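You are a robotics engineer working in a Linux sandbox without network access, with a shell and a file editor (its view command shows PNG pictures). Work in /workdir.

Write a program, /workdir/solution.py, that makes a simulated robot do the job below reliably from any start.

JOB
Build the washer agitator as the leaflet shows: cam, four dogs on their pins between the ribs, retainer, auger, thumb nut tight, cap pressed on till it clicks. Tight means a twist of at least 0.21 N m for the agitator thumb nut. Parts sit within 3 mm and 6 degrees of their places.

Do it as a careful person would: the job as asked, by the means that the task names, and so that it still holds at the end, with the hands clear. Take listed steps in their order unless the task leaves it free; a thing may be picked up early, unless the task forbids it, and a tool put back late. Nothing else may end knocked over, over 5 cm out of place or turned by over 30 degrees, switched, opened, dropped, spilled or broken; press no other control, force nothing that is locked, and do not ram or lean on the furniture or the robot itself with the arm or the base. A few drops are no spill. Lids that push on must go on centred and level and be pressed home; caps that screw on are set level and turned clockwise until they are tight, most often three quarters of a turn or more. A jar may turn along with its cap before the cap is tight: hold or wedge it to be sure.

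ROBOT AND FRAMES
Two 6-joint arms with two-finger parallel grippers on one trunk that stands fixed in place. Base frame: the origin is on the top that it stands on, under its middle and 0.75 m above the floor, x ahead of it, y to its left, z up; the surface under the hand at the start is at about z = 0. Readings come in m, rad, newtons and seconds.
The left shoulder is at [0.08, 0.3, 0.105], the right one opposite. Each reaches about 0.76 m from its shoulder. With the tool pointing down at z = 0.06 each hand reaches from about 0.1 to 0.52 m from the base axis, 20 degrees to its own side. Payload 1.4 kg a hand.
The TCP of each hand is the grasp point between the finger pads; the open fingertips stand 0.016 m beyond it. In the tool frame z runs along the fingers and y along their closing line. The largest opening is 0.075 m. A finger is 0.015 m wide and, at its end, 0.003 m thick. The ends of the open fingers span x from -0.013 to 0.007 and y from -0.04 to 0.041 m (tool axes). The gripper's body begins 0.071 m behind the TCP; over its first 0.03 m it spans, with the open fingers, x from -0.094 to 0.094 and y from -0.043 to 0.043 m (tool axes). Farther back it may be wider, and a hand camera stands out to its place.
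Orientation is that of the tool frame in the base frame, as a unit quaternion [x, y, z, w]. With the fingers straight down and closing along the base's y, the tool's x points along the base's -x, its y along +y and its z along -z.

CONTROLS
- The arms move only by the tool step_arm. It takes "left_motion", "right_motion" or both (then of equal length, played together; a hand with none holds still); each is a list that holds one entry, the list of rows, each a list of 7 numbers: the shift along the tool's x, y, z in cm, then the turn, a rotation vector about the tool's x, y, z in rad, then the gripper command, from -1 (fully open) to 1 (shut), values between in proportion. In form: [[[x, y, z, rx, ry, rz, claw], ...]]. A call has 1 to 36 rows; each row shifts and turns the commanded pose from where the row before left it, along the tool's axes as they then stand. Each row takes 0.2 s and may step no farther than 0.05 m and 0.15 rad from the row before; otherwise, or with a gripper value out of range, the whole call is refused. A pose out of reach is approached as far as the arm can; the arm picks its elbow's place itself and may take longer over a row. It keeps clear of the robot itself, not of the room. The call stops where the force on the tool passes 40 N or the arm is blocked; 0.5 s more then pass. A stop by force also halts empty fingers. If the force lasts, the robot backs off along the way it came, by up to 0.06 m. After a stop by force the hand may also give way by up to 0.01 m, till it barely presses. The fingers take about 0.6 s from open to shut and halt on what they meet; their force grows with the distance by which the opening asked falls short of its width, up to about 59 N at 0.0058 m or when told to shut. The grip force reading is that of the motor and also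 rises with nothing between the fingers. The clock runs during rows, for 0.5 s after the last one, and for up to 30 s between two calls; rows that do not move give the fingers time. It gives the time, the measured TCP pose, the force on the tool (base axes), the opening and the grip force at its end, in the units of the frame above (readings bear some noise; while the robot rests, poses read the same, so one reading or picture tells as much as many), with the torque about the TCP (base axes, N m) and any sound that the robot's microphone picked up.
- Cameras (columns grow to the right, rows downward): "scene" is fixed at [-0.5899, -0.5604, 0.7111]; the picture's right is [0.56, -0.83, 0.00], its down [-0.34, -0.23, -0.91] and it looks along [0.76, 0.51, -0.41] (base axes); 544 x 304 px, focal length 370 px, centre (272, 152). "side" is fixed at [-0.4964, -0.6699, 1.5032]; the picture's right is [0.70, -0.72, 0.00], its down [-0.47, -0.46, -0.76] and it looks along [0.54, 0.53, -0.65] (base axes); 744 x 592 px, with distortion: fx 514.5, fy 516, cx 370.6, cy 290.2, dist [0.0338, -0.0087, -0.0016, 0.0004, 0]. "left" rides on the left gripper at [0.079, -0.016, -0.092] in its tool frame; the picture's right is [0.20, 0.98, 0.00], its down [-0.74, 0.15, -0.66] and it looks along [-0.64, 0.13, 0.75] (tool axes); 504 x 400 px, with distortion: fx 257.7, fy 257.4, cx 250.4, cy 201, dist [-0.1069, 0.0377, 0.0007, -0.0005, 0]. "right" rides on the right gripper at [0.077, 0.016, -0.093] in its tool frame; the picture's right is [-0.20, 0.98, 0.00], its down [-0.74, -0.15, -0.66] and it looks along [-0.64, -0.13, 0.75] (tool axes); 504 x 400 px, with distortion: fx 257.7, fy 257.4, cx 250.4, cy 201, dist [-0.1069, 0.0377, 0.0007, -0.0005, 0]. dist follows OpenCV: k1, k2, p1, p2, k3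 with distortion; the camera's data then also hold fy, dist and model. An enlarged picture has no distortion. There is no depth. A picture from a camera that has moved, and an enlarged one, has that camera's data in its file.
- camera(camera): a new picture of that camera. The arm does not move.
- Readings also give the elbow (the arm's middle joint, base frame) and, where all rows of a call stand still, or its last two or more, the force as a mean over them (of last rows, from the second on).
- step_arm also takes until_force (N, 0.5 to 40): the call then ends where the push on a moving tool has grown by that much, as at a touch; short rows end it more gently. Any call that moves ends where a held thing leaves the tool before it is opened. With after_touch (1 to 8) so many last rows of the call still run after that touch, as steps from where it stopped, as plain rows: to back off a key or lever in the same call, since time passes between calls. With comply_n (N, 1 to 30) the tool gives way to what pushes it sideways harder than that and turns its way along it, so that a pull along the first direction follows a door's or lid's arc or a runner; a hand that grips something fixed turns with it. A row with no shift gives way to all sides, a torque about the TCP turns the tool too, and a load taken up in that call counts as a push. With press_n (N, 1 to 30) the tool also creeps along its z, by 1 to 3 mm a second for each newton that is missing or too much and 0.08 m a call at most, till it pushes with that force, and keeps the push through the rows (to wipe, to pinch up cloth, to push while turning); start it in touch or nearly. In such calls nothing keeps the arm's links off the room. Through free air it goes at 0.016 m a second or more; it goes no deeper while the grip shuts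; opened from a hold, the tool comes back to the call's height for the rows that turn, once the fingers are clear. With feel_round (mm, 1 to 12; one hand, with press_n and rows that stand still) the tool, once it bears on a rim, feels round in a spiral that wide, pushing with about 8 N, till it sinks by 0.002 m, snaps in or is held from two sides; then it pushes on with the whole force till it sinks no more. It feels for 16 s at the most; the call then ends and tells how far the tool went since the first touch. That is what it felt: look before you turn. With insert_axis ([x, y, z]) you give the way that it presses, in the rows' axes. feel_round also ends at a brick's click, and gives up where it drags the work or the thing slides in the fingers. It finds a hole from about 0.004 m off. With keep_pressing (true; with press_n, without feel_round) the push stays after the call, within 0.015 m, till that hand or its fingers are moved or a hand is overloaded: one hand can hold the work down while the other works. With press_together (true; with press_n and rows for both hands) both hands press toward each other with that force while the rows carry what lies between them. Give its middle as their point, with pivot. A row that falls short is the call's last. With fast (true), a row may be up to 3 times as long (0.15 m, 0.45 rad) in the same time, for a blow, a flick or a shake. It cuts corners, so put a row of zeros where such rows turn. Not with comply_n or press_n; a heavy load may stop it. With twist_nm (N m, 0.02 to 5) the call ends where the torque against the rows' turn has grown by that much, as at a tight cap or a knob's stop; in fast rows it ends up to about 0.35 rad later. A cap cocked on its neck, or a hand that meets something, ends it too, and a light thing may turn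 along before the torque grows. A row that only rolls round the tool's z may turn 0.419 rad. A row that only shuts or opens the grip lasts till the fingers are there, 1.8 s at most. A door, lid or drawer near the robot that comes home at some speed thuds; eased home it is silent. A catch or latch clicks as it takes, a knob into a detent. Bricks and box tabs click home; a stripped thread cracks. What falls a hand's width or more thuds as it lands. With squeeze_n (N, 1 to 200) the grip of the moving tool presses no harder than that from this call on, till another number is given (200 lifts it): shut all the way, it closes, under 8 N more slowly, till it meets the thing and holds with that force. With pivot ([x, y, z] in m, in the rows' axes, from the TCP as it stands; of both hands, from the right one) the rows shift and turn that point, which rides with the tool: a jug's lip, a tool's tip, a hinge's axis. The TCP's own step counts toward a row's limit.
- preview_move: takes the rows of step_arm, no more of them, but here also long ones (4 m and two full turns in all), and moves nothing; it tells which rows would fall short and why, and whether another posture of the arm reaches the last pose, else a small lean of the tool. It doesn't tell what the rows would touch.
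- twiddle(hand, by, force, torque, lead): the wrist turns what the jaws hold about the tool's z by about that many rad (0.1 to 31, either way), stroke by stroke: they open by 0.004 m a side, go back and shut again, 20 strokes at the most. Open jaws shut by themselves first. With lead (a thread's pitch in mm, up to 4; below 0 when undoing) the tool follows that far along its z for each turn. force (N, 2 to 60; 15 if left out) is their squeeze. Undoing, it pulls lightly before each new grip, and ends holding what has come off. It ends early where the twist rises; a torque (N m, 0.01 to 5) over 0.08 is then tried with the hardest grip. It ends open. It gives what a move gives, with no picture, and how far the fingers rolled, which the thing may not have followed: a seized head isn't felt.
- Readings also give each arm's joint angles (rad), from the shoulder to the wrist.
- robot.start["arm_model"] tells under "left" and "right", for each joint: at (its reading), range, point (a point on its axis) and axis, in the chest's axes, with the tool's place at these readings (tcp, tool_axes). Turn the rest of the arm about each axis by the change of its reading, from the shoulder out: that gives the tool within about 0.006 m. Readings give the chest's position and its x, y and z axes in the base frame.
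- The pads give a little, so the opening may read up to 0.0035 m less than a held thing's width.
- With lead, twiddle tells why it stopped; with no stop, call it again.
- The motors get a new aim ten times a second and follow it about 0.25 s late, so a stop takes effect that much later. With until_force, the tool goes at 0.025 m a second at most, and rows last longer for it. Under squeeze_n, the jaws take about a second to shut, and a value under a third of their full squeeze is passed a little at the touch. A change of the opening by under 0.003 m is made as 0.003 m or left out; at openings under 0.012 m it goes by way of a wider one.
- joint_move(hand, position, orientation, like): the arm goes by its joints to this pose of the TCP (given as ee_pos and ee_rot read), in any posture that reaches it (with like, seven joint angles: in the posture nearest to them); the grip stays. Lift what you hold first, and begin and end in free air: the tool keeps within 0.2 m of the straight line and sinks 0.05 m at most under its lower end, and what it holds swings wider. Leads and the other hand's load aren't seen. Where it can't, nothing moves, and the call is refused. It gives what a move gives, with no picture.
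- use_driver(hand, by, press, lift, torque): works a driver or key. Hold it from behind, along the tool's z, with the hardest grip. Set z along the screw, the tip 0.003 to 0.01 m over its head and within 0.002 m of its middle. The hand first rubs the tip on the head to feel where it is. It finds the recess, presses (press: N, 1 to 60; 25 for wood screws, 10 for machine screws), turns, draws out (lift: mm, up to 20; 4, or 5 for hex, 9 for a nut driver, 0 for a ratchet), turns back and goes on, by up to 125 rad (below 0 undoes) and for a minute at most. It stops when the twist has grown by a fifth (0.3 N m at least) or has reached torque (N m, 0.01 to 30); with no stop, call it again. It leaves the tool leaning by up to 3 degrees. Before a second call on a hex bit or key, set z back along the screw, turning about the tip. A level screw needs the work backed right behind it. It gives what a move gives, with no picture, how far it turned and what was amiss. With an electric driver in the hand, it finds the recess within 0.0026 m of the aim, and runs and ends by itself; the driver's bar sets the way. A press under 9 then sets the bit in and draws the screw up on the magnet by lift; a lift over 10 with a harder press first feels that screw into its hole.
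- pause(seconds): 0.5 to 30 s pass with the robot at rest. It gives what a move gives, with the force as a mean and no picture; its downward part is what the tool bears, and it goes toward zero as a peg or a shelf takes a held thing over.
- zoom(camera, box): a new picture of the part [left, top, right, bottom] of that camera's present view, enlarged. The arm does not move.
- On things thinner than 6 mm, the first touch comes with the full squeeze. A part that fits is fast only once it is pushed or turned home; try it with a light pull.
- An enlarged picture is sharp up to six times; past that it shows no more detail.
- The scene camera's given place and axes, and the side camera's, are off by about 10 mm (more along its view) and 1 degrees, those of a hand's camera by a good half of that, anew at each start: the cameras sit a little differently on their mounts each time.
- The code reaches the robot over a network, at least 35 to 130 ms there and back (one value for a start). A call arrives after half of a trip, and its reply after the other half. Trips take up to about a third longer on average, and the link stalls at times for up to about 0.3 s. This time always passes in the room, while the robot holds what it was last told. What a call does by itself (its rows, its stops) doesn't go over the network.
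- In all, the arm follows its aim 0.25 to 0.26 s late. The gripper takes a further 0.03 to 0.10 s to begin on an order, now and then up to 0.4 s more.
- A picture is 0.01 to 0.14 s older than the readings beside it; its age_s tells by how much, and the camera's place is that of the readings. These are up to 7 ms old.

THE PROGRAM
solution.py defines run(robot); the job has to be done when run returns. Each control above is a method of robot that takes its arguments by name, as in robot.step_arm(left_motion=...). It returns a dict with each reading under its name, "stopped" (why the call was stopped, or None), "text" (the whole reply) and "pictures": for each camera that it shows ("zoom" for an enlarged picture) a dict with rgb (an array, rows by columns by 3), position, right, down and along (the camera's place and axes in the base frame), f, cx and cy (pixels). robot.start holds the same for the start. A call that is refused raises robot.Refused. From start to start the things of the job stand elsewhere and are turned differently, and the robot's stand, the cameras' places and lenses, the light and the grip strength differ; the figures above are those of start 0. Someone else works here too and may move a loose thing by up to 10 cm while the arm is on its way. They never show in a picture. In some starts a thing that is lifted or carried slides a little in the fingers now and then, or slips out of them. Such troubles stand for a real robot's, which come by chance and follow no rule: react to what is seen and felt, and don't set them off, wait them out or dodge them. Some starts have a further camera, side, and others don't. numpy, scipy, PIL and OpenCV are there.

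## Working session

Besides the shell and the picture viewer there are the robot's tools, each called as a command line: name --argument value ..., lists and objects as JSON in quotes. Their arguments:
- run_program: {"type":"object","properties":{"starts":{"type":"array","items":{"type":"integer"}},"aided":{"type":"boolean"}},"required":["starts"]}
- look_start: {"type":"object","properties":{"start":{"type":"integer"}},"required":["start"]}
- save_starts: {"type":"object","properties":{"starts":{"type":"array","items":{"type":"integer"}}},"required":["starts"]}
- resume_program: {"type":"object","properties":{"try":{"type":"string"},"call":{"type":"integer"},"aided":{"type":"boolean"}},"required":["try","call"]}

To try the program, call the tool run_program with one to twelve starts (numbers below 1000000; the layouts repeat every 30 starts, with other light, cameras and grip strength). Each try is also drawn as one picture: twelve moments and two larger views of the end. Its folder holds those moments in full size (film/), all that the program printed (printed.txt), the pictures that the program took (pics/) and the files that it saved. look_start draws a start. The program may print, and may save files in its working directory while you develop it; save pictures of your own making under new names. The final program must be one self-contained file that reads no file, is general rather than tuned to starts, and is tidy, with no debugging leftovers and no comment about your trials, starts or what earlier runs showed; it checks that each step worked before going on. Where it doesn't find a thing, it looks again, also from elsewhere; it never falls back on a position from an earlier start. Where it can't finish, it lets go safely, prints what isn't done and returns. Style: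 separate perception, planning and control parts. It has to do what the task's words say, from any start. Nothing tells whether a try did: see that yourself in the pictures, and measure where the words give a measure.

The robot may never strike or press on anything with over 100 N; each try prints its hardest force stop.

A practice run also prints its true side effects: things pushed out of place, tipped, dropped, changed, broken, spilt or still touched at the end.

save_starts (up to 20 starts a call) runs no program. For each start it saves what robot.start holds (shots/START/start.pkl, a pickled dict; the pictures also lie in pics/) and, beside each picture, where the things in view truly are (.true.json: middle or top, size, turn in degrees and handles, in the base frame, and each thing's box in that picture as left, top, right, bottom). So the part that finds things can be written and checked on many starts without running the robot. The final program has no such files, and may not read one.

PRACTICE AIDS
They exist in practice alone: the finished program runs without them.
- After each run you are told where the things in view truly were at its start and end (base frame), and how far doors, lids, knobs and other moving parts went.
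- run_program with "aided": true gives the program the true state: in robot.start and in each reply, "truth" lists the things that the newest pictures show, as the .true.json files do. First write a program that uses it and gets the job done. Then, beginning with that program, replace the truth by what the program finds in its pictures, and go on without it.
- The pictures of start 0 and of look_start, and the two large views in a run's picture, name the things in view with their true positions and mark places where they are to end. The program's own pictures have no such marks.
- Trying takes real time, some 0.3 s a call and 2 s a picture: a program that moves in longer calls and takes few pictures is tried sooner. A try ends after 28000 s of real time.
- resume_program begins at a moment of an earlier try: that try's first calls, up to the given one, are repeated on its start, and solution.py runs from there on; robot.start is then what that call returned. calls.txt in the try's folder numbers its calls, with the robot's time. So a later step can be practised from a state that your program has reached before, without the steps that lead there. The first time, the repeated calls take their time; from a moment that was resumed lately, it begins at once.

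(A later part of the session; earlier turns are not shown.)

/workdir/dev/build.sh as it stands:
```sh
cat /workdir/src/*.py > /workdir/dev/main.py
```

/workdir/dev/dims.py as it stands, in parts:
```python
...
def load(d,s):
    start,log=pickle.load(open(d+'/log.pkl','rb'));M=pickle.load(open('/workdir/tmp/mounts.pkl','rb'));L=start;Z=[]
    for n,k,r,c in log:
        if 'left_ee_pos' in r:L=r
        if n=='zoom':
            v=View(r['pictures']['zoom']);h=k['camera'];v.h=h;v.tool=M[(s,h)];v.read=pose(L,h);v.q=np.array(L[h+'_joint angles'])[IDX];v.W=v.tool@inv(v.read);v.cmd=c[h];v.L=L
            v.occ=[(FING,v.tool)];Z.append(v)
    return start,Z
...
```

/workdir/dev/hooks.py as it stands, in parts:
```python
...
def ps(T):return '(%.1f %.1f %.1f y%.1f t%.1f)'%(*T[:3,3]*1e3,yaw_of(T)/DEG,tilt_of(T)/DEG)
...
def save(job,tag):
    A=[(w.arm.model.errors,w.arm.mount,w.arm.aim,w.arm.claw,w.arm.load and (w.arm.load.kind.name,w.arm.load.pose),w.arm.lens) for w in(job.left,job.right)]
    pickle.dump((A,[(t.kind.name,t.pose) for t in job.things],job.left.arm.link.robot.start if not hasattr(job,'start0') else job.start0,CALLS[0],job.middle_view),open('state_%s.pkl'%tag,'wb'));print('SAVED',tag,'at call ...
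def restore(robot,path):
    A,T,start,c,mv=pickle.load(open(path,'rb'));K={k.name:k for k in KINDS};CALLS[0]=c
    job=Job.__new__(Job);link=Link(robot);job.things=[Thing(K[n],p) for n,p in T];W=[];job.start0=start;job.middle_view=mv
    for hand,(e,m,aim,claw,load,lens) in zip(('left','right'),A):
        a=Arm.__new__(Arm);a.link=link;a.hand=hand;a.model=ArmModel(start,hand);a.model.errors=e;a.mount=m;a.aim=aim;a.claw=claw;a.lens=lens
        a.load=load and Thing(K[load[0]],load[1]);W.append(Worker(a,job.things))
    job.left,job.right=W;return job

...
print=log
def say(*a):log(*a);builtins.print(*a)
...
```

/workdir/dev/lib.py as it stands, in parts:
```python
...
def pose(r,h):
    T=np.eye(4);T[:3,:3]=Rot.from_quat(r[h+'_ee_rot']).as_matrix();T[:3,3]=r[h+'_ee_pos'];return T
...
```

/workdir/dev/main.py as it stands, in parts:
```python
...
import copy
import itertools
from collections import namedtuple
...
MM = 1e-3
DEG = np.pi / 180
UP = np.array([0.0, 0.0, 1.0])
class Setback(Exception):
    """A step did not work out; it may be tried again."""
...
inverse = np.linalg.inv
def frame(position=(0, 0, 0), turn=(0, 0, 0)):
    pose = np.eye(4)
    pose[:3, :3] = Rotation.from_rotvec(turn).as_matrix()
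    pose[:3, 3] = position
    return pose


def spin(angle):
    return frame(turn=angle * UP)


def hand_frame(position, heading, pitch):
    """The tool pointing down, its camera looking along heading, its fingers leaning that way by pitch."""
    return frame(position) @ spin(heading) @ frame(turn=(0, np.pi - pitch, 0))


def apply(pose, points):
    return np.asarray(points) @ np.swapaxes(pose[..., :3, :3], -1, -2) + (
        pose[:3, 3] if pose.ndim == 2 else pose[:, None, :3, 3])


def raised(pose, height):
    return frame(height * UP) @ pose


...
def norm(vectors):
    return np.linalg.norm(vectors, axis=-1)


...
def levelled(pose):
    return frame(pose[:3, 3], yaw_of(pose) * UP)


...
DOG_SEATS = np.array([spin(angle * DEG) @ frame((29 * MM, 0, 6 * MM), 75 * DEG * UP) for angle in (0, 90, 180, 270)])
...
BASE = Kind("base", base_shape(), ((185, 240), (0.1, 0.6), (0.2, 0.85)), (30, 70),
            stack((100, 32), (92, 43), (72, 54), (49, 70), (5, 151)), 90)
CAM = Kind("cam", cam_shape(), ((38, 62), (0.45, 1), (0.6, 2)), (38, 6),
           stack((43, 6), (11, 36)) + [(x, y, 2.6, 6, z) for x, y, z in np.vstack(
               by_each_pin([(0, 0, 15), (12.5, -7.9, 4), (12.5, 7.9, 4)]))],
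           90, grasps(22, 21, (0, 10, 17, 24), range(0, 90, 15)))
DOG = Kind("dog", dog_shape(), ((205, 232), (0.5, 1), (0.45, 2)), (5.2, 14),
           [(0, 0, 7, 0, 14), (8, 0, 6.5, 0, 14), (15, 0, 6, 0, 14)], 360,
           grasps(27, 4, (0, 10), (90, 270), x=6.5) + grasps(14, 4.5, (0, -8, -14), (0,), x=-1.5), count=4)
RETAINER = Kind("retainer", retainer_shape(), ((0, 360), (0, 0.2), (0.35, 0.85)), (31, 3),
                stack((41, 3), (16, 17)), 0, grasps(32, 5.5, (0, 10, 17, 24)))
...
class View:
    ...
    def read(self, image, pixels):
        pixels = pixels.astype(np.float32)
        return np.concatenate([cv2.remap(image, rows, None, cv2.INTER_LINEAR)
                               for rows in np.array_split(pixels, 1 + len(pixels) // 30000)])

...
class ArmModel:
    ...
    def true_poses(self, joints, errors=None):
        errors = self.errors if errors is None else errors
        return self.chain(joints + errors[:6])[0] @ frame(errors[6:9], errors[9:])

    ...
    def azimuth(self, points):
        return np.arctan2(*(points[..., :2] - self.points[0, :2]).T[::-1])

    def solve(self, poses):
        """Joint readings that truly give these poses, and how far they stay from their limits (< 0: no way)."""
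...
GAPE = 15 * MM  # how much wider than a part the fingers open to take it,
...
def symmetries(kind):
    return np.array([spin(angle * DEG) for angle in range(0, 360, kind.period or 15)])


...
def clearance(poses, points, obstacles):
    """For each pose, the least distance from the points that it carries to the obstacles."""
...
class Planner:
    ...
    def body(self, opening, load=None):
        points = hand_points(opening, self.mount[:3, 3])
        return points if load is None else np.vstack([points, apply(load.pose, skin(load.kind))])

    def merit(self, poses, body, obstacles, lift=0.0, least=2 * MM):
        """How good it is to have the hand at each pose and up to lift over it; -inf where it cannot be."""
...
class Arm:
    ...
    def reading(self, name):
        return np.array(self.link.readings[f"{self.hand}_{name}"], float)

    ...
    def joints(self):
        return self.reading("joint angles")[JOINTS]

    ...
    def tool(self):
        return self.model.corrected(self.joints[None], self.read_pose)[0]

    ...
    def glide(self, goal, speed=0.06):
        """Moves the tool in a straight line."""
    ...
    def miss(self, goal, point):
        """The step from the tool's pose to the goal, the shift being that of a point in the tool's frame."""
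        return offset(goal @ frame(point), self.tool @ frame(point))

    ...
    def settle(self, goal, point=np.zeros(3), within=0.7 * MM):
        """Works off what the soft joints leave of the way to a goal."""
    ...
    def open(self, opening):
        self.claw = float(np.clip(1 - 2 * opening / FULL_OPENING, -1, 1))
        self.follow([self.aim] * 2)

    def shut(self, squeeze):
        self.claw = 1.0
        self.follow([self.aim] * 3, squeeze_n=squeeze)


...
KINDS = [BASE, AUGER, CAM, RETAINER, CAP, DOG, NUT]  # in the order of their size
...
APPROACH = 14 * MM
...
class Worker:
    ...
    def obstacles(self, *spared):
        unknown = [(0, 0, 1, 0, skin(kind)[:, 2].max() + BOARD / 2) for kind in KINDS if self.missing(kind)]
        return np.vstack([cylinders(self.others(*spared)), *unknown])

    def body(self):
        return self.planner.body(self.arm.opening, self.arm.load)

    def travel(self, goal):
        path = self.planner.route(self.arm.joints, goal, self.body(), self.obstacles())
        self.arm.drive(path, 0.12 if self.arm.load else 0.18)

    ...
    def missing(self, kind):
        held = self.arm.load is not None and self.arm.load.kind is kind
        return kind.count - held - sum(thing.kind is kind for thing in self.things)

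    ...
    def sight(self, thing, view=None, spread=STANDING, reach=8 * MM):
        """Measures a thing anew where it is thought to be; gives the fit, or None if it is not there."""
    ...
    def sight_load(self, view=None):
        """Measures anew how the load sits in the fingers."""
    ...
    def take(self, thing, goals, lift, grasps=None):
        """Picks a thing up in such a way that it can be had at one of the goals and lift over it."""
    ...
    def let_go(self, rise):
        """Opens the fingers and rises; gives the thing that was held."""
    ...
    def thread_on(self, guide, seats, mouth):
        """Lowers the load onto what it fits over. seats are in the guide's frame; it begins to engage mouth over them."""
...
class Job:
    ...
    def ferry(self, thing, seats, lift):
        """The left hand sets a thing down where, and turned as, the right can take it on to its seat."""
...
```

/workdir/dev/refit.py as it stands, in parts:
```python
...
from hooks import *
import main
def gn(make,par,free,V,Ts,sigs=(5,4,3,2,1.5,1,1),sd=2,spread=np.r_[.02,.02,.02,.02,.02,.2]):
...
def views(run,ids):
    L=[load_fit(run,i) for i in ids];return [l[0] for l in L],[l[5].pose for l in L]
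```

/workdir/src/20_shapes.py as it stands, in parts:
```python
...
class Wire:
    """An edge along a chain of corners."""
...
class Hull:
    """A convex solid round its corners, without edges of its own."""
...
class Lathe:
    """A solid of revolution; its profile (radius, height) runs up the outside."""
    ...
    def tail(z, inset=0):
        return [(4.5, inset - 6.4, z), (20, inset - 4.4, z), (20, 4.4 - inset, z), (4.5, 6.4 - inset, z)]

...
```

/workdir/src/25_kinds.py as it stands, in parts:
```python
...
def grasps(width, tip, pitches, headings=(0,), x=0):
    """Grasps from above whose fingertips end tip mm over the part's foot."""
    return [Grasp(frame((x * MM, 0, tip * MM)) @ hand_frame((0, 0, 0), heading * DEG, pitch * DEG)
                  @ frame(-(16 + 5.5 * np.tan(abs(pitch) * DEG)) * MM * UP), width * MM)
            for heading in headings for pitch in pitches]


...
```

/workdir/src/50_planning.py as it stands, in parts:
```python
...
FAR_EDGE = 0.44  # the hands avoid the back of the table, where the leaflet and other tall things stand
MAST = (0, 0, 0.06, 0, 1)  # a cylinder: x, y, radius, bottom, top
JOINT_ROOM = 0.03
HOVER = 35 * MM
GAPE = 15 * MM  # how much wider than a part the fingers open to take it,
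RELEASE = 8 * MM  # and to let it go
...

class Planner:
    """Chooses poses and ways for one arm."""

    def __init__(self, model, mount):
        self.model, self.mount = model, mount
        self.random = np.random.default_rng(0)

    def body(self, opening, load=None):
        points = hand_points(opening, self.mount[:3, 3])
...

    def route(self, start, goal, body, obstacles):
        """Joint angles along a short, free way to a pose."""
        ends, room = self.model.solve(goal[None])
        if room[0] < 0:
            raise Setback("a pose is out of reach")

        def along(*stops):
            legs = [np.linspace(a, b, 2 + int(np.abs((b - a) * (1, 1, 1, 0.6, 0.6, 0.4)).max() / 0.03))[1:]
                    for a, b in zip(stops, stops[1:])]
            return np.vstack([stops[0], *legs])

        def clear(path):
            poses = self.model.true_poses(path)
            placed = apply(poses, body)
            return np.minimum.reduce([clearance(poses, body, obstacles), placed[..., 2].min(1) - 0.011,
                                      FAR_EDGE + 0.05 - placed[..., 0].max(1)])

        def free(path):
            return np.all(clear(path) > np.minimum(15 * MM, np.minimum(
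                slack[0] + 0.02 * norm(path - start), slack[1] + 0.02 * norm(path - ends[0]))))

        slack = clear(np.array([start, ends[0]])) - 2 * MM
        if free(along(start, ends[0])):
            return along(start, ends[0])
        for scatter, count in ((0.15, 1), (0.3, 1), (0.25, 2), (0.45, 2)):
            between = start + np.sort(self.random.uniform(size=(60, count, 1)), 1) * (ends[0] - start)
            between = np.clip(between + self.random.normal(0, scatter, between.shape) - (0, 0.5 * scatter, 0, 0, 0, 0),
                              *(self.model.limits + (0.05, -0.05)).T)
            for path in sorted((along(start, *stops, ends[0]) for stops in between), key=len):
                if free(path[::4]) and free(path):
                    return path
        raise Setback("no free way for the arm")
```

View /workdir/tmp/a.png

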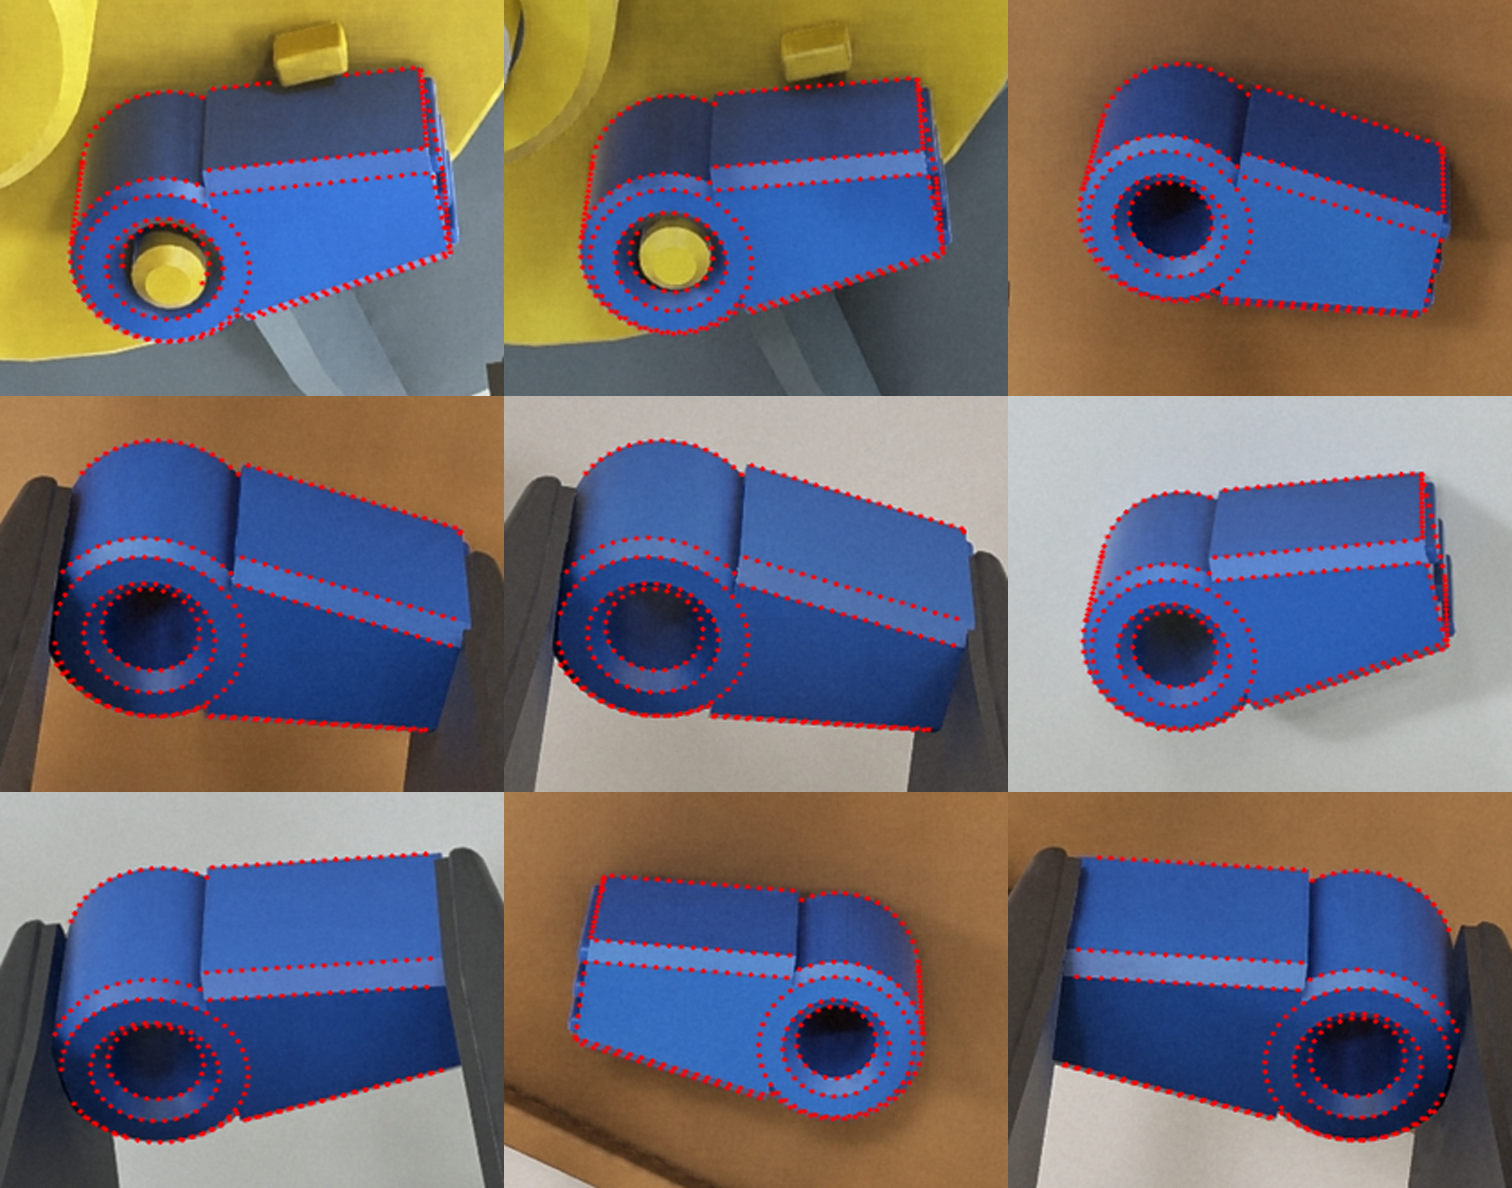

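```bash
cd /workdir && cat log.txt; rm log.txt; sed -i 's/^import main$/import main\nprint=builtins.print/' dev/refit.py; cat > tmp/t.py <<'EOF'
import sys;sys.path.insert(0,'/workdir/dev')
from refit import *
run='runs/015_start0'
# dims of the cam from the views of it on the base and on the table
V,Ts=views(run,[8,10,12,20,22,24]);V2,T2=views('runs/014_start0',[16,17,18,19,20,21,37,38,40,42,47]);V+=V2;Ts+=T2
def cam(R,h,c,cz,rh,H,hc,hz,rb,rp,hp,pc,pz,PR,ang,x0,x1,y0,y1,rz):
    S=np.array([spin(a*DEG)@frame((PR*MM,0,h*MM),ang*DEG*UP) for a in(0,90,180,270)]);each=lambda c:apply(S,np.array(c)*MM)/MM
    P=[Lathe([(rb,0),(R,0),(R,h-cz),(R-c,h),(rh,h),(rh,H-hz),(rh-hc,H),(rb,H)],faint=[0])]
    P+=[Lathe([(0,0),(rp,0),(rp,hp-pz),(rp-pc,hp),(0,hp)],pin) for pin, in each([(0,0,0)])]
    for s in(-1,1):
        for rib in each([(x0,s*y0,rz),(x1,s*y0,rz),(x1,s*y1,rz),(x0,s*y1,rz)]):P+=[Hull(np.vstack([rib,rib-4*UP])),Wire(rib[[0,1,2,3,0]])]
    return P
p=dict(R=43,h=6,c=.8,cz=.8,rh=11,H=36,hc=1.5,hz=1.5,rb=5.5,rp=2.6,hp=15,pc=.9,pz=.9,PR=29,ang=75,x0=10,x1=15,y0=6.9,y1=8.9,rz=4)
p,Ts=gn(cam,p,[k for k in p if k!='R'],V,Ts,sigs=(2,1.5,1.5,1,1),sd=.5)
EOF
python3 tmp/t.py
```

```text
R=6.80(0.01), c=0.76(0.01), cz=1.00(0.02), hr=3.12(0.01), hc=1.05(0.02), x0=4.49(0.50), w0=6.31(0.06), x1=19.98(0.03), w1=4.40(0.02), ins=1.15(0.01), zl=0.99(0.07), zh=12.62(0.03), zt=14.01(0.03), x2=20.05(0.04), zr=0.63(0.07) 0.82 0.78 0.72 0.86 0.81 0.82 0.85 0.81 0.87 0.80 0.79 0.73 0.85 0.80 0.86
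(245.3 -72.3 76.5 y140.7 t0.3) (259.9 -112.0 75.7 y51.4 t0.6) (377.7 271.5 8.5 y7.8 t0.2) (2.0 -6.7 19.0 y90.3 t179.8) (1.8 -6.7 19.3 y90.4 t179.8) (139.9 63.4 0.7 y60.4 t0.7) (0.8 -6.8 18.0 y90.6 t178.8) (397.2 212.1 8.8 y-154.7 t0.2) (0.5 6.6 18.3 y-90.3 t179.9) (140.3 65.5 1.0 y-148.9 t1.0) (1.0 -6.8 17.9 y90.2 t179.2) (364.5 375.1 8.8 y7.8 t0.2) (1.3 -6.7 17.0 y90.5 t179.7) (140.0 63.3 0.7 y60.1 t0.8) (0.3 -6.8 19.4 y90.4 t179.1)
['(-0.2 0.4 0.0 y-0.9 t0.0)', '(-0.4 -0.4 -0.0 y-0.2 t0.0)']
h=6.09(0.06), c=0.39(0.02), cz=0.77(0.04), rh=11.04(0.01), H=36.10(0.07), hc=1.45(0.03), hz=1.43(0.06), rb=5.47(0.03), rp=2.58(0.01), hp=15.47(0.07), pc=1.01(0.03), pz=1.04(0.08), PR=29.05(0.02), ang=74.87(0.13), x0=10.11(0.06), x1=14.98(0.05), y0=6.86(0.03), y1=8.97(0.03), rz=3.75(0.05) 0.79 0.78 0.79 0.77 0.78 0.77 0.81 0.85 0.81 0.84 0.86 0.81 0.82 0.81 0.85 0.84 0.80
(233.9 -98.2 69.8 y-25.5 t0.5) (234.3 -97.9 69.9 y-25.5 t0.5) (233.9 -98.5 70.1 y-23.4 t0.4) (232.9 -99.4 69.5 y-23.3 t0.5) (232.2 -99.0 69.4 y-23.3 t0.6) (233.1 -99.9 69.7 y-23.4 t0.7) (279.5 347.0 8.2 y4.8 t1.7) (274.9 344.7 8.1 y6.4 t0.7) (275.7 346.4 8.2 y7.7 t0.5) (276.1 343.3 8.5 y8.2 t0.4) (279.2 343.7 8.1 y7.8 t0.3) (279.0 344.2 7.8 y8.0 t0.2) (277.6 343.7 7.9 y8.2 t0.2) (0.7 0.1 37.9 y-179.8 t179.8) (140.9 64.9 0.5 y30.1 t0.7) (6.2 0.1 37.9 y-118.8 t163.8) (236.0 -98.4 69.5 y-25.9 t0.3)
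```

```bash
cd /workdir && cat > dev/sub.py <<'EOF'
def sub(f,a,b,n=1):
    f='/workdir/src/'+f+'.py' if '.' not in f else f
    s=open(f).read();assert a in s,(f,a);open(f,'w').write(s.replace(a,b) if n==0 else s.replace(a,b,n))
EOF
cd dev && python3 - <<'EOF'
from sub import sub
f='20_shapes'
sub(f,'(43, 5.2), (42.2, 6)','(43, 5.2), (42.6, 6)')
sub(f,'(2.6, 14.1), (1.7, 15), (0, 15)','(2.6, 14.45), (1.6, 15.5), (0, 15.5)')
sub(f,'[(10, y - 1, 4), (15, y - 1, 4), (15, y + 1, 4), (10, y + 1, 4)]','[(10, y - 1, 3.8), (15, y - 1, 3.8), (15, y + 1, 3.8), (10, y + 1, 3.8)]')
sub(f,'(4.5, inset - 6.4, z)','(4.5, inset - 6.3, z)');sub(f,'(4.5, 6.4 - inset, z)','(4.5, 6.3 - inset, z)')
sub(f,'tail(1), tail(13), tail(14, 1)','tail(1), tail(12.6), tail(14, 1.15)')
sub(f,'''Lathe([(3.2, 0), (6, 0), (7, 1), (7, 13), (6, 14), (4.2, 14), (3.2, 13)], faint=[0, 1]),''','''Lathe([(3.1, 0), (6, 0), (6.8, 0.65), (6.8, 13), (6.05, 14), (4.15, 14), (3.1, 13)], faint=[0, 1]),''')
sub('25_kinds','grasps(27, 4, (0, 10), (90, 270), x=6.5)','grasps(26.8, 4, (0, 10), (90, 270), x=6.6)')
EOF
cd .. && sh dev/build.sh && cat >> dev/hooks.py <<'EOF'
def offline(path,right=None,left=None):
    """the saved job without a robot"""
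    class Rb:start=pickle.load(open(path,'rb'))[2]
    return restore(Rb,path)
EOF
cat > tmp/t.py <<'EOF'
import sys;sys.path.insert(0,'/workdir/dev')
from refit import *
job=offline('runs/015_start0/state_dog2held.pkl');R=job.right;cam=[t for t in job.things if t.kind is CAM][0];arm=R.arm
for t in job.things:print(t.kind.name,ps(t.pose))
for k in range(4):
    T=levelled(cam.pose)@DOG_SEATS[k]@inverse(arm.load.pose);j,room=arm.model.solve(np.array([T,raised(T,.029)]))
    print(k,j/DEG,room,R.planner.merit(T[None],R.planner.body(.034),R.obstacles(),.029,0))
    b=R.planner.body(.026,arm.load);print(clearance(raised(T,.029)[None],b,R.obstacles()),apply(raised(T,.029),b)[:,0].max())
print([(k.name,R.missing(k)) for k in KINDS],R.obstacles()[-3:])
EOF
python3 tmp/t.py
```

```text
base (235.4 -98.4 -0.2 y13.1 t0.1)
auger (341.3 -354.9 3.4 y-95.8 t0.7)
cap (365.9 -472.1 2.9 y3.4 t0.3)
thumb nut (294.4 -450.9 8.5 y0.0 t0.1)
retainer (293.3 227.5 7.7 y0.0 t0.2)
dog (374.5 327.5 2.2 y6.4 t0.2)
cam (233.1 -99.9 69.9 y-23.4 t0.6)
dog (245.9 -71.9 75.1 y141.3 t0.3)
dog (258.7 -110.7 87.3 y51.7 t0.3)
0 [[ 34.9   4.2 106.3  69.9  90.4  72.4]
 [ 34.9   3.7 100.2  76.5  90.4  72.4]] [0.3 0.2] [1.2]
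[0.] 0.36392560999181556
1 [[51.9 14.3 94.4 71.7 90.3 -0.6]
 [51.9 14.1 88.2 78.3 90.3 -0.6]] [0.3 0.2] [1.3]
[0.] 0.33162900579227705
2 [[ 65.2  -2.4 113.   70.1  90.4 -77.4]
 [ 65.2  -2.9 106.8  76.7  90.4 -77.4]] [0.2 0.2] [1.2]
[0.] 0.2811811236225327
3 [[ 44.4 -17.  125.   72.5  90.6 171.9]
 [ 44.4 -17.2 118.5  79.2  90.6 171.9]] [-0.9 -0.9] [-inf]
[0.] 0.3203374139107589
[('base', 0), ('auger', 0), ('cam', 0), ('retainer', 0), ('cap', 0), ('dog', 0), ('thumb nut', 0)] [[ 0.3 -0.1  0.   0.1  0.1]
 [ 0.3 -0.1  0.   0.1  0.1]
 [ 0.3 -0.1  0.   0.1  0.1]]
```

```bash
cd /workdir && cat >> tmp/t.py <<'EOF'
q0=np.array([70.2,23.4,93.5,64.5,90.4,98.6])*DEG;q1=np.array([65.2,-2.9,106.8,76.7,90.4,-77.4])*DEG
P=arm.model.true_poses(np.linspace(q0,q1,12));O=R.obstacles()
for T in P:
    c=[clearance(T[None],b,o[None])[0] for o in O];print(ps(T),np.min(c)*1e3,O[np.argmin(c)]*1e3)
EOF
python3 tmp/t.py | tail -12
```

```text
(145.9 66.7 47.2 y150.4 t179.2) 40.32527683454668 [235.4 -98.4  92.   -0.4  43. ]
(141.0 46.5 56.6 y165.9 t179.3) 27.506678447639487 [   0.    0.   60.    0. 1000.]
(139.0 25.3 65.6 y-178.5 t179.3) -14.684509482870318 [   0.    0.   60.    0. 1000.]
(140.0 3.9 74.1 y-163.0 t179.4) -30.46994192685671 [   0.    0.   60.    0. 1000.]
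(143.8 -16.8 82.1 y-147.4 t179.4) -5.758809809087349 [   0.    0.   60.    0. 1000.]
(150.2 -36.0 89.6 y-131.9 t179.5) 19.671691867716092 [235.4 -98.4  72.1  -0.4  53.9]
(158.5 -52.9 96.7 y-116.3 t179.5) 22.54452098006095 [235.5 -98.4  49.1  -0.3  69.9]
(168.1 -67.1 103.3 y-100.8 t179.6) 12.828971323224318 [233.2 -99.9  43.   69.5  76.4]
(178.2 -78.3 109.5 y-85.2 t179.6) 9.048612526532606 [192.7 -93.2   2.6  76.3  80.4]
(187.8 -86.2 115.1 y-69.7 t179.7) 3.862494422940392 [206.7 -88.3   2.7  76.2  91.2]
(196.1 -91.3 120.4 y-54.2 t179.7) 9.103486134556908 [206.7 -88.3   2.7  76.2  91.2]
(202.4 -93.7 125.2 y-38.6 t179.8) 10.929945922380206 [233.3 -99.9  11.2  69.8 106.1]
```

View /workdir/runs/015_start0/film.png

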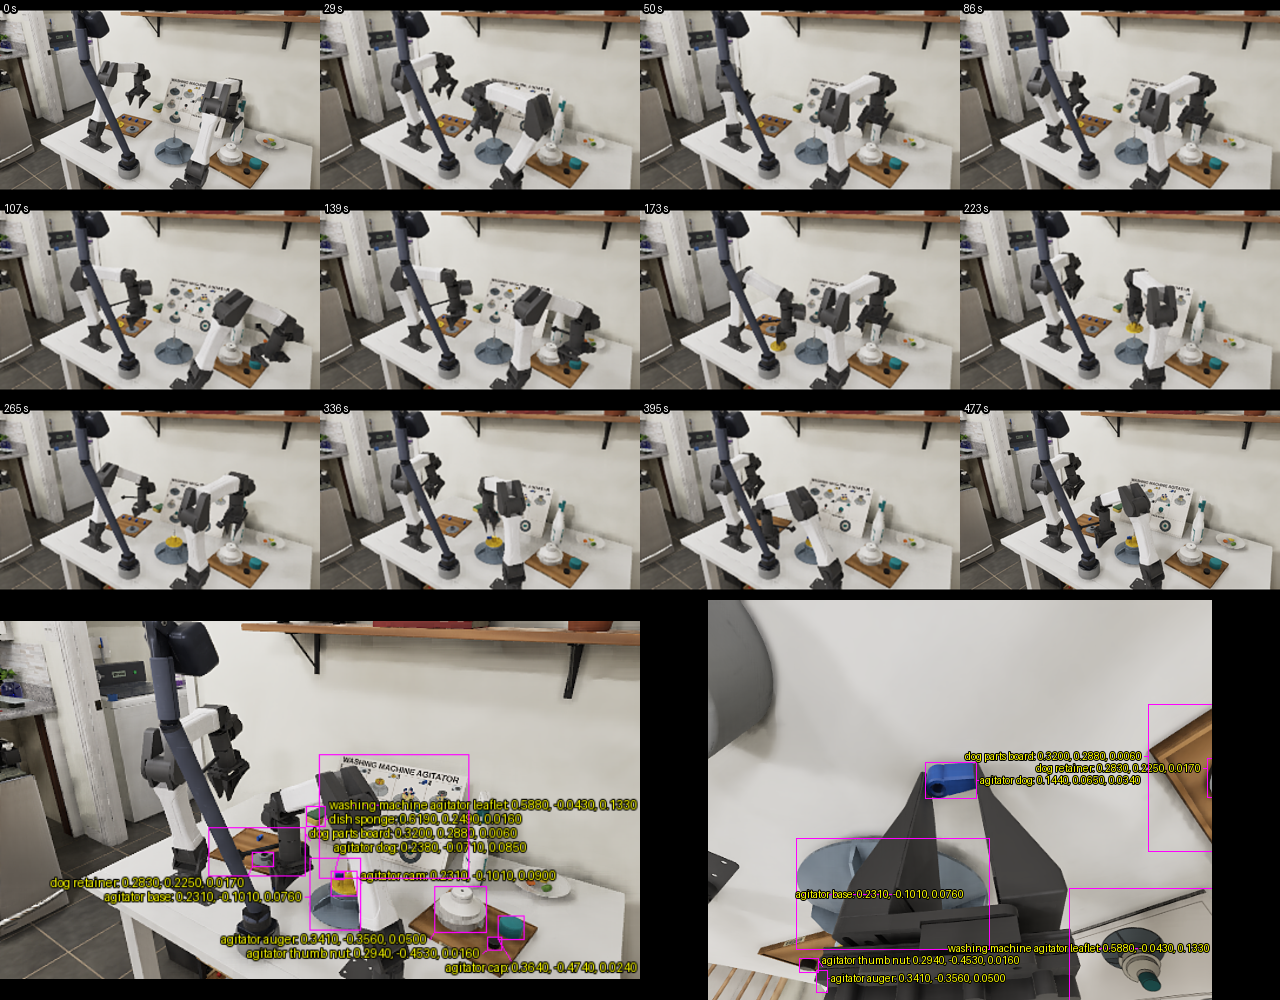

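```bash
cd /workdir/dev && python3 - <<'EOF'
from sub import sub
s=open('/workdir/src/50_planning.py').read()
i=s.index('    def route(self')
s=s[:i]+'''    def route(self, start, goal, body, obstacles):
        """Joint angles along a short, free way to a pose."""
        (end,), (room,) = self.model.solve(goal[None])
        if room < 0:
            raise Setback("a pose is out of reach")

        def clear(joints):
            poses = self.model.true_poses(joints)
            placed = apply(poses, body)
            return np.minimum.reduce([clearance(poses, body, obstacles), placed[..., 2].min(1) - 0.011,
                                      FAR_EDGE + 0.05 - placed[..., 0].max(1)])

        def free(joints):
            """The margin narrows toward an end that is itself close to something."""
            margin = (slack + 0.02 * norm(joints[:, None] - (start, end))).min(1)
            return clear(joints) > np.minimum(15 * MM, margin)

        slack = clear(np.array([start, end])) - 2 * MM
        if free(joint_line(start, end)).all():
            return joint_line(start, end)
        for scatter in (0.15, 0.3, 0.45):
            stops = start + np.clip(self.random.uniform(-0.2, 1.2, (250, 1)), 0, 1) * (end - start)
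            stops += self.random.normal((0, -0.5, 0, 0, 0, 0), (1, 1, 1, 1, 0.5, 2), stops.shape) * scatter
            stops = np.clip(stops, *(self.model.limits + (0.05, -0.05)).T)
            way = shortest_way(np.vstack([start, end, stops[free(stops)]]),
                               lambda line: free(line[::4]).all() and free(line).all())
            if way is not None:
                return way
        raise Setback("no free way for the arm")
'''
s=s.replace('''class Planner:''','''def joint_line(start, end):
    return np.linspace(start, end, 2 + int(np.abs((end - start) * JOINT_SWEEP).max() / 0.03))


def shortest_way(stops, is_free, budget=400):
    """Joint angles from the first stop to the second by way of others; lines are checked only when needed."""
    lengths = norm((stops[:, None] - stops) * JOINT_SWEEP) + 0.05
    ways, queue = {0: stops[:1]}, []

    def leave(stop, cost):
        for other in range(len(stops)):
            so_far = cost + lengths[stop, other]
            heapq.heappush(queue, (so_far + 1.5 * lengths[other, 1], so_far, stop, other))

    leave(0, 0)
    while queue and budget and 1 not in ways:
        _, cost, last, stop = heapq.heappop(queue)
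        if stop not in ways:
            budget -= 1
            line = joint_line(stops[last], stops[stop])
            if is_free(line):
                ways[stop] = np.vstack([ways[last], line[1:]])
                leave(stop, cost)
    return ways.get(1)


class Planner:''')
s=s.replace("JOINT_ROOM = 0.03\n","JOINT_ROOM = 0.03\nJOINT_SWEEP = (1, 1, 1, 0.6, 0.6, 0.4)  # how far each joint moves the hand, in proportion\n")
open('/workdir/src/50_planning.py','w').write(s)
sub('10_geometry','import itertools','import heapq\nimport itertools')
EOF
cd .. && sh dev/build.sh && cat > tmp/t.py <<'EOF'
import sys;sys.path.insert(0,'/workdir/dev')
from refit import *
job=offline('runs/015_start0/state_dog2held.pkl');R=job.right;cam=[t for t in job.things if t.kind is CAM][0];arm=R.arm
b=R.planner.body(.026,arm.load);O=R.obstacles();print(len(b),len(O))
S=np.array([hand_frame((x,y,.055),h*DEG,0) for x,y in((.145,.066),(.2,.06),(.3,.04)) for h in range(0,360,40)]);S=S[R.planner.merit(S,b,O)>-np.inf]
for T in S:
  q=arm.model.solve(T[None])[0][0];o=[]
  for k in range(3):
    G=raised(levelled(cam.pose)@DOG_SEATS[k],.029)@inverse(arm.load.pose);t=time.time()
    try:w=R.planner.route(q,G,b,O);o.append('%d/%d %.1fs'%(len(w),len(joint_line(q,w[-1])),time.time()-t))
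    except Setback as e:o.append('FAIL %.1fs'%(time.time()-t))
  print(ps(T),o)
EOF
python3 tmp/t.py
```

```text
417 37
(145.0 66.0 55.0 y180.0 t180.0) ['22/22 0.1s', '18/18 0.1s', '41/36 0.3s']
(145.0 66.0 55.0 y-100.0 t180.0) ['27/26 0.1s', '17/16 0.1s', '25/23 0.1s']
(145.0 66.0 55.0 y-60.0 t180.0) ['30/28 0.1s', '19/19 0.1s', '22/22 0.1s']
(145.0 66.0 55.0 y-20.0 t180.0) ['41/36 0.1s', '21/20 0.1s', '24/18 0.1s']
(145.0 66.0 55.0 y140.0 t180.0) ['24/22 0.1s', '27/27 0.1s', '47/45 0.2s']
(200.0 60.0 55.0 y180.0 t180.0) ['22/18 0.1s', '20/16 0.1s', '37/34 0.1s']
(200.0 60.0 55.0 y-140.0 t180.0) ['24/20 0.1s', '18/14 0.1s', '28/25 0.1s']
(200.0 60.0 55.0 y-100.0 t180.0) ['24/22 0.1s', '17/15 0.1s', '27/25 0.1s']
(200.0 60.0 55.0 y-60.0 t180.0) ['36/29 0.1s', '19/14 0.1s', '27/23 0.1s']
(200.0 60.0 55.0 y-20.0 t180.0) ['41/38 0.1s', '23/21 0.1s', '21/19 0.1s']
(200.0 60.0 55.0 y140.0 t180.0) ['19/17 0.1s', '27/25 0.1s', '51/43 0.1s']
(300.0 40.0 55.0 y180.0 t180.0) ['26/23 0.1s', '18/17 0.1s', '34/31 0.1s']
(300.0 40.0 55.0 y-140.0 t180.0) ['29/26 0.1s', '21/20 0.1s', '35/30 0.1s']
(300.0 40.0 55.0 y-100.0 t180.0) ['31/26 0.1s', '22/19 0.1s', '31/30 0.1s']
(300.0 40.0 55.0 y-60.0 t180.0) ['36/33 0.1s', '21/16 0.1s', '28/26 0.1s']
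(300.0 40.0 55.0 y-20.0 t180.0) ['44/42 0.1s', '27/25 0.1s', '24/21 0.1s']
(300.0 40.0 55.0 y140.0 t180.0) ['21/19 0.1s', '24/22 0.1s', '41/40 0.1s']
```

```bash
cd /workdir && cat > solution.py <<'EOF'
import sys; sys.path.insert(0,'/workdir/dev')
from hooks import *
def run(robot):
    job=restore(robot,'/workdir/runs/015_start0/state_dog2held.pkl');R=job.right;arm=R.arm;get=lambda k:[t for t in job.things if t.kind is k]
    cam=get(CAM)[0];base=get(BASE)[0];free=[2,3];seated={1:get(DOG)[1],0:get(DOG)[2]};last=get(DOG)[0]
    def ride():
        for k,d in seated.items():d.pose=cam.pose@DOG_SEATS[k]
    def place(k):
        say('height',R.thread_on(cam,DOG_SEATS[[k]],.0155))
        dog=R.let_go(.04);R.sight(dog);R.sight(cam)
        say(k,ps(inverse(cam.pose@DOG_SEATS[k])@dog.pose));seated[k]=dog;ride();save(job,'dog%d'%k)
    ride();R.sight_load();place(2)
    az=arm.model.azimuth(cam.pose[:3,3])
    g=grasps(22,25,(0,))[0];tool=lambda a:frame(cam.pose[:3,3],(az+a*DEG)*UP)@g.tool
    arm.open(.022+GAPE);R.travel(raised(tool(-45),.03));R.sight(cam);ride()
    arm.glide(tool(-45));arm.settle(tool(-45));arm.shut(12)
    for a in range(-30,46,15):
        arm.glide(tool(a));say(a,arm.miss(tool(a),np.zeros(3))*1e3,arm.reading('force'),arm.reading('torque')*100)
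    arm.open(.022+GAPE);arm.glide(raised(arm.tool,.03));cam.pose=cam.pose@spin(90*DEG);ride();R.sight(cam);ride();R.sight(base);save(job,'turned')
    seats=levelled(cam.pose)@DOG_SEATS[[3]]
    dog=job.ferry(last,seats,.015+APPROACH);R.take(dog,seats,.015+APPROACH);place(3)
    seats=frame((0,0,.0215))@symmetries(RETAINER);mouth=.079-.0215
    ret=job.ferry(get(RETAINER)[0],levelled(cam.pose)@seats,mouth+APPROACH);R.take(ret,levelled(cam.pose)@seats,mouth+APPROACH);save(job,'retheld')
    say('height',R.thread_on(cam,seats,mouth));ret=R.let_go(.06);R.sight(ret);R.sight(cam);R.sight(base);save(job,'retainer')
EOF
```

```text
(no output)
```

resume_program --try "015_start0" --call 335

```text
start 0: the program ran to its end; ended at 703 s after 202 calls; force stops 0; side effects: none; picture: runs/016_start0/film.png
truly, at the start (base frame, m): agitator base middle [0.231, -0.101, 0.076], turned 102.0 degrees; agitator cam middle [0.269, 0.341, 0.026], turned -83.0 degrees; agitator dog middle [0.362, 0.372, 0.015], turned 7.0 degrees; agitator dog middle [0.369, 0.321, 0.015], turned 7.0 degrees; agitator dog middle [0.375, 0.269, 0.015], turned 7.0 degrees; agitator dog middle [0.382, 0.207, 0.015], turned -155.0 degrees; dog retainer middle [0.283, 0.225, 0.017], turned -83.0 degrees; agitator auger middle [0.341, -0.356, 0.05], turned -100.0 degrees; agitator thumb nut middle [0.294, -0.453, 0.016], turned 180.0 degrees; agitator cap middle [0.364, -0.474, 0.024], turned -100.0 degrees; dog parts board middle [0.32, 0.288, 0.006], turned -83.0 degrees; spray bottle middle [0.544, -0.332, 0.135], turned 21.0 degrees; spray bottle trigger middle [0.51, -0.345, 0.225], turned to -0.0 degrees (shut 0.0, open 20.0); auger parts board middle [0.334,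 -0.395, 0.006], turned -100.0 degrees; dish sponge middle [0.619, 0.249, 0.016]; carrot top middle [0.605, -0.475, 0.012], turned -154.0 degrees
truly, at the end (base frame, m): agitator base middle [0.231, -0.101, 0.076], turned 102.0 degrees; agitator cam middle [0.232, -0.101, 0.09], turned -122.0 degrees; agitator dog middle [0.221, -0.131, 0.085], turned -47.0 degrees; agitator dog middle [0.261, -0.112, 0.085], turned 45.0 degrees; agitator dog middle [0.203, -0.09, 0.085], turned -138.0 degrees; agitator dog middle [0.243, -0.072, 0.085], turned 133.0 degrees; dog retainer middle [0.232, -0.101, 0.102], turned -113.0 degrees; agitator auger middle [0.341, -0.356, 0.05], turned -100.0 degrees; agitator thumb nut middle [0.294, -0.453, 0.016], turned 180.0 degrees; agitator cap middle [0.364, -0.474, 0.024], turned -100.0 degrees; dog parts board middle [0.32, 0.288, 0.006], turned -83.0 degrees; auger parts board middle [0.334, -0.395, 0.006], turned -100.0 degrees; washing machine agitator leaflet middle [0.588, -0.043, 0.133], turned -86.0 degrees; spray bottle trigger middle [0.51, -0.345, 0.225], turned to -0.0 degrees (shut 0.0, open 20.0); spray bottle middle [0.544, -0.332, 0.135], turned 21.0 degrees; dish sponge middle [0.619, 0.249, 0.016]
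truly, parts that move: spray bottle trigger turns from 0 (shut) to 20 (open) degrees: -0 at the start, -0 to -0 on the way, -0 at the end
height -0.0017736457630235236
2 (-0.1 -0.3 -0.7 y-0.5 t0.4)
-30 [ -0.3   1.8   0.8   1.1 -11.3  11.2] [-0.9 -1.3 -1.8] [-4.  3. -4.]
-15 [ -0.2   1.8   0.6  -3.6 -10.   15.3] [ 0.3 -1.9 -1.6] [3. 3. 0.]
0 [ -0.5   1.7   0.6  -0.4 -13.   13.6] [-2.7 -2.1 -2.2] [ 1.  2. -1.]
15 [ -0.9   0.5   1.   -0.3 -13.   10.3] [1.8 1.9 1.2] [ 0.  5. -8.]
30 [ -1.2   0.4   0.9   8.1 -16.7  17.2] [2.2 2.9 1.5] [ 1. 10. -2.]
45 [ -1.3   0.1   1.1   3.  -10.4  12.9] [2.3 2.  1.8] [ 5.  7. -4.]
height 0.011954089701849108
3 (0.3 0.7 1.3 y2.6 t0.3)
height -0.00023901758386513094
```

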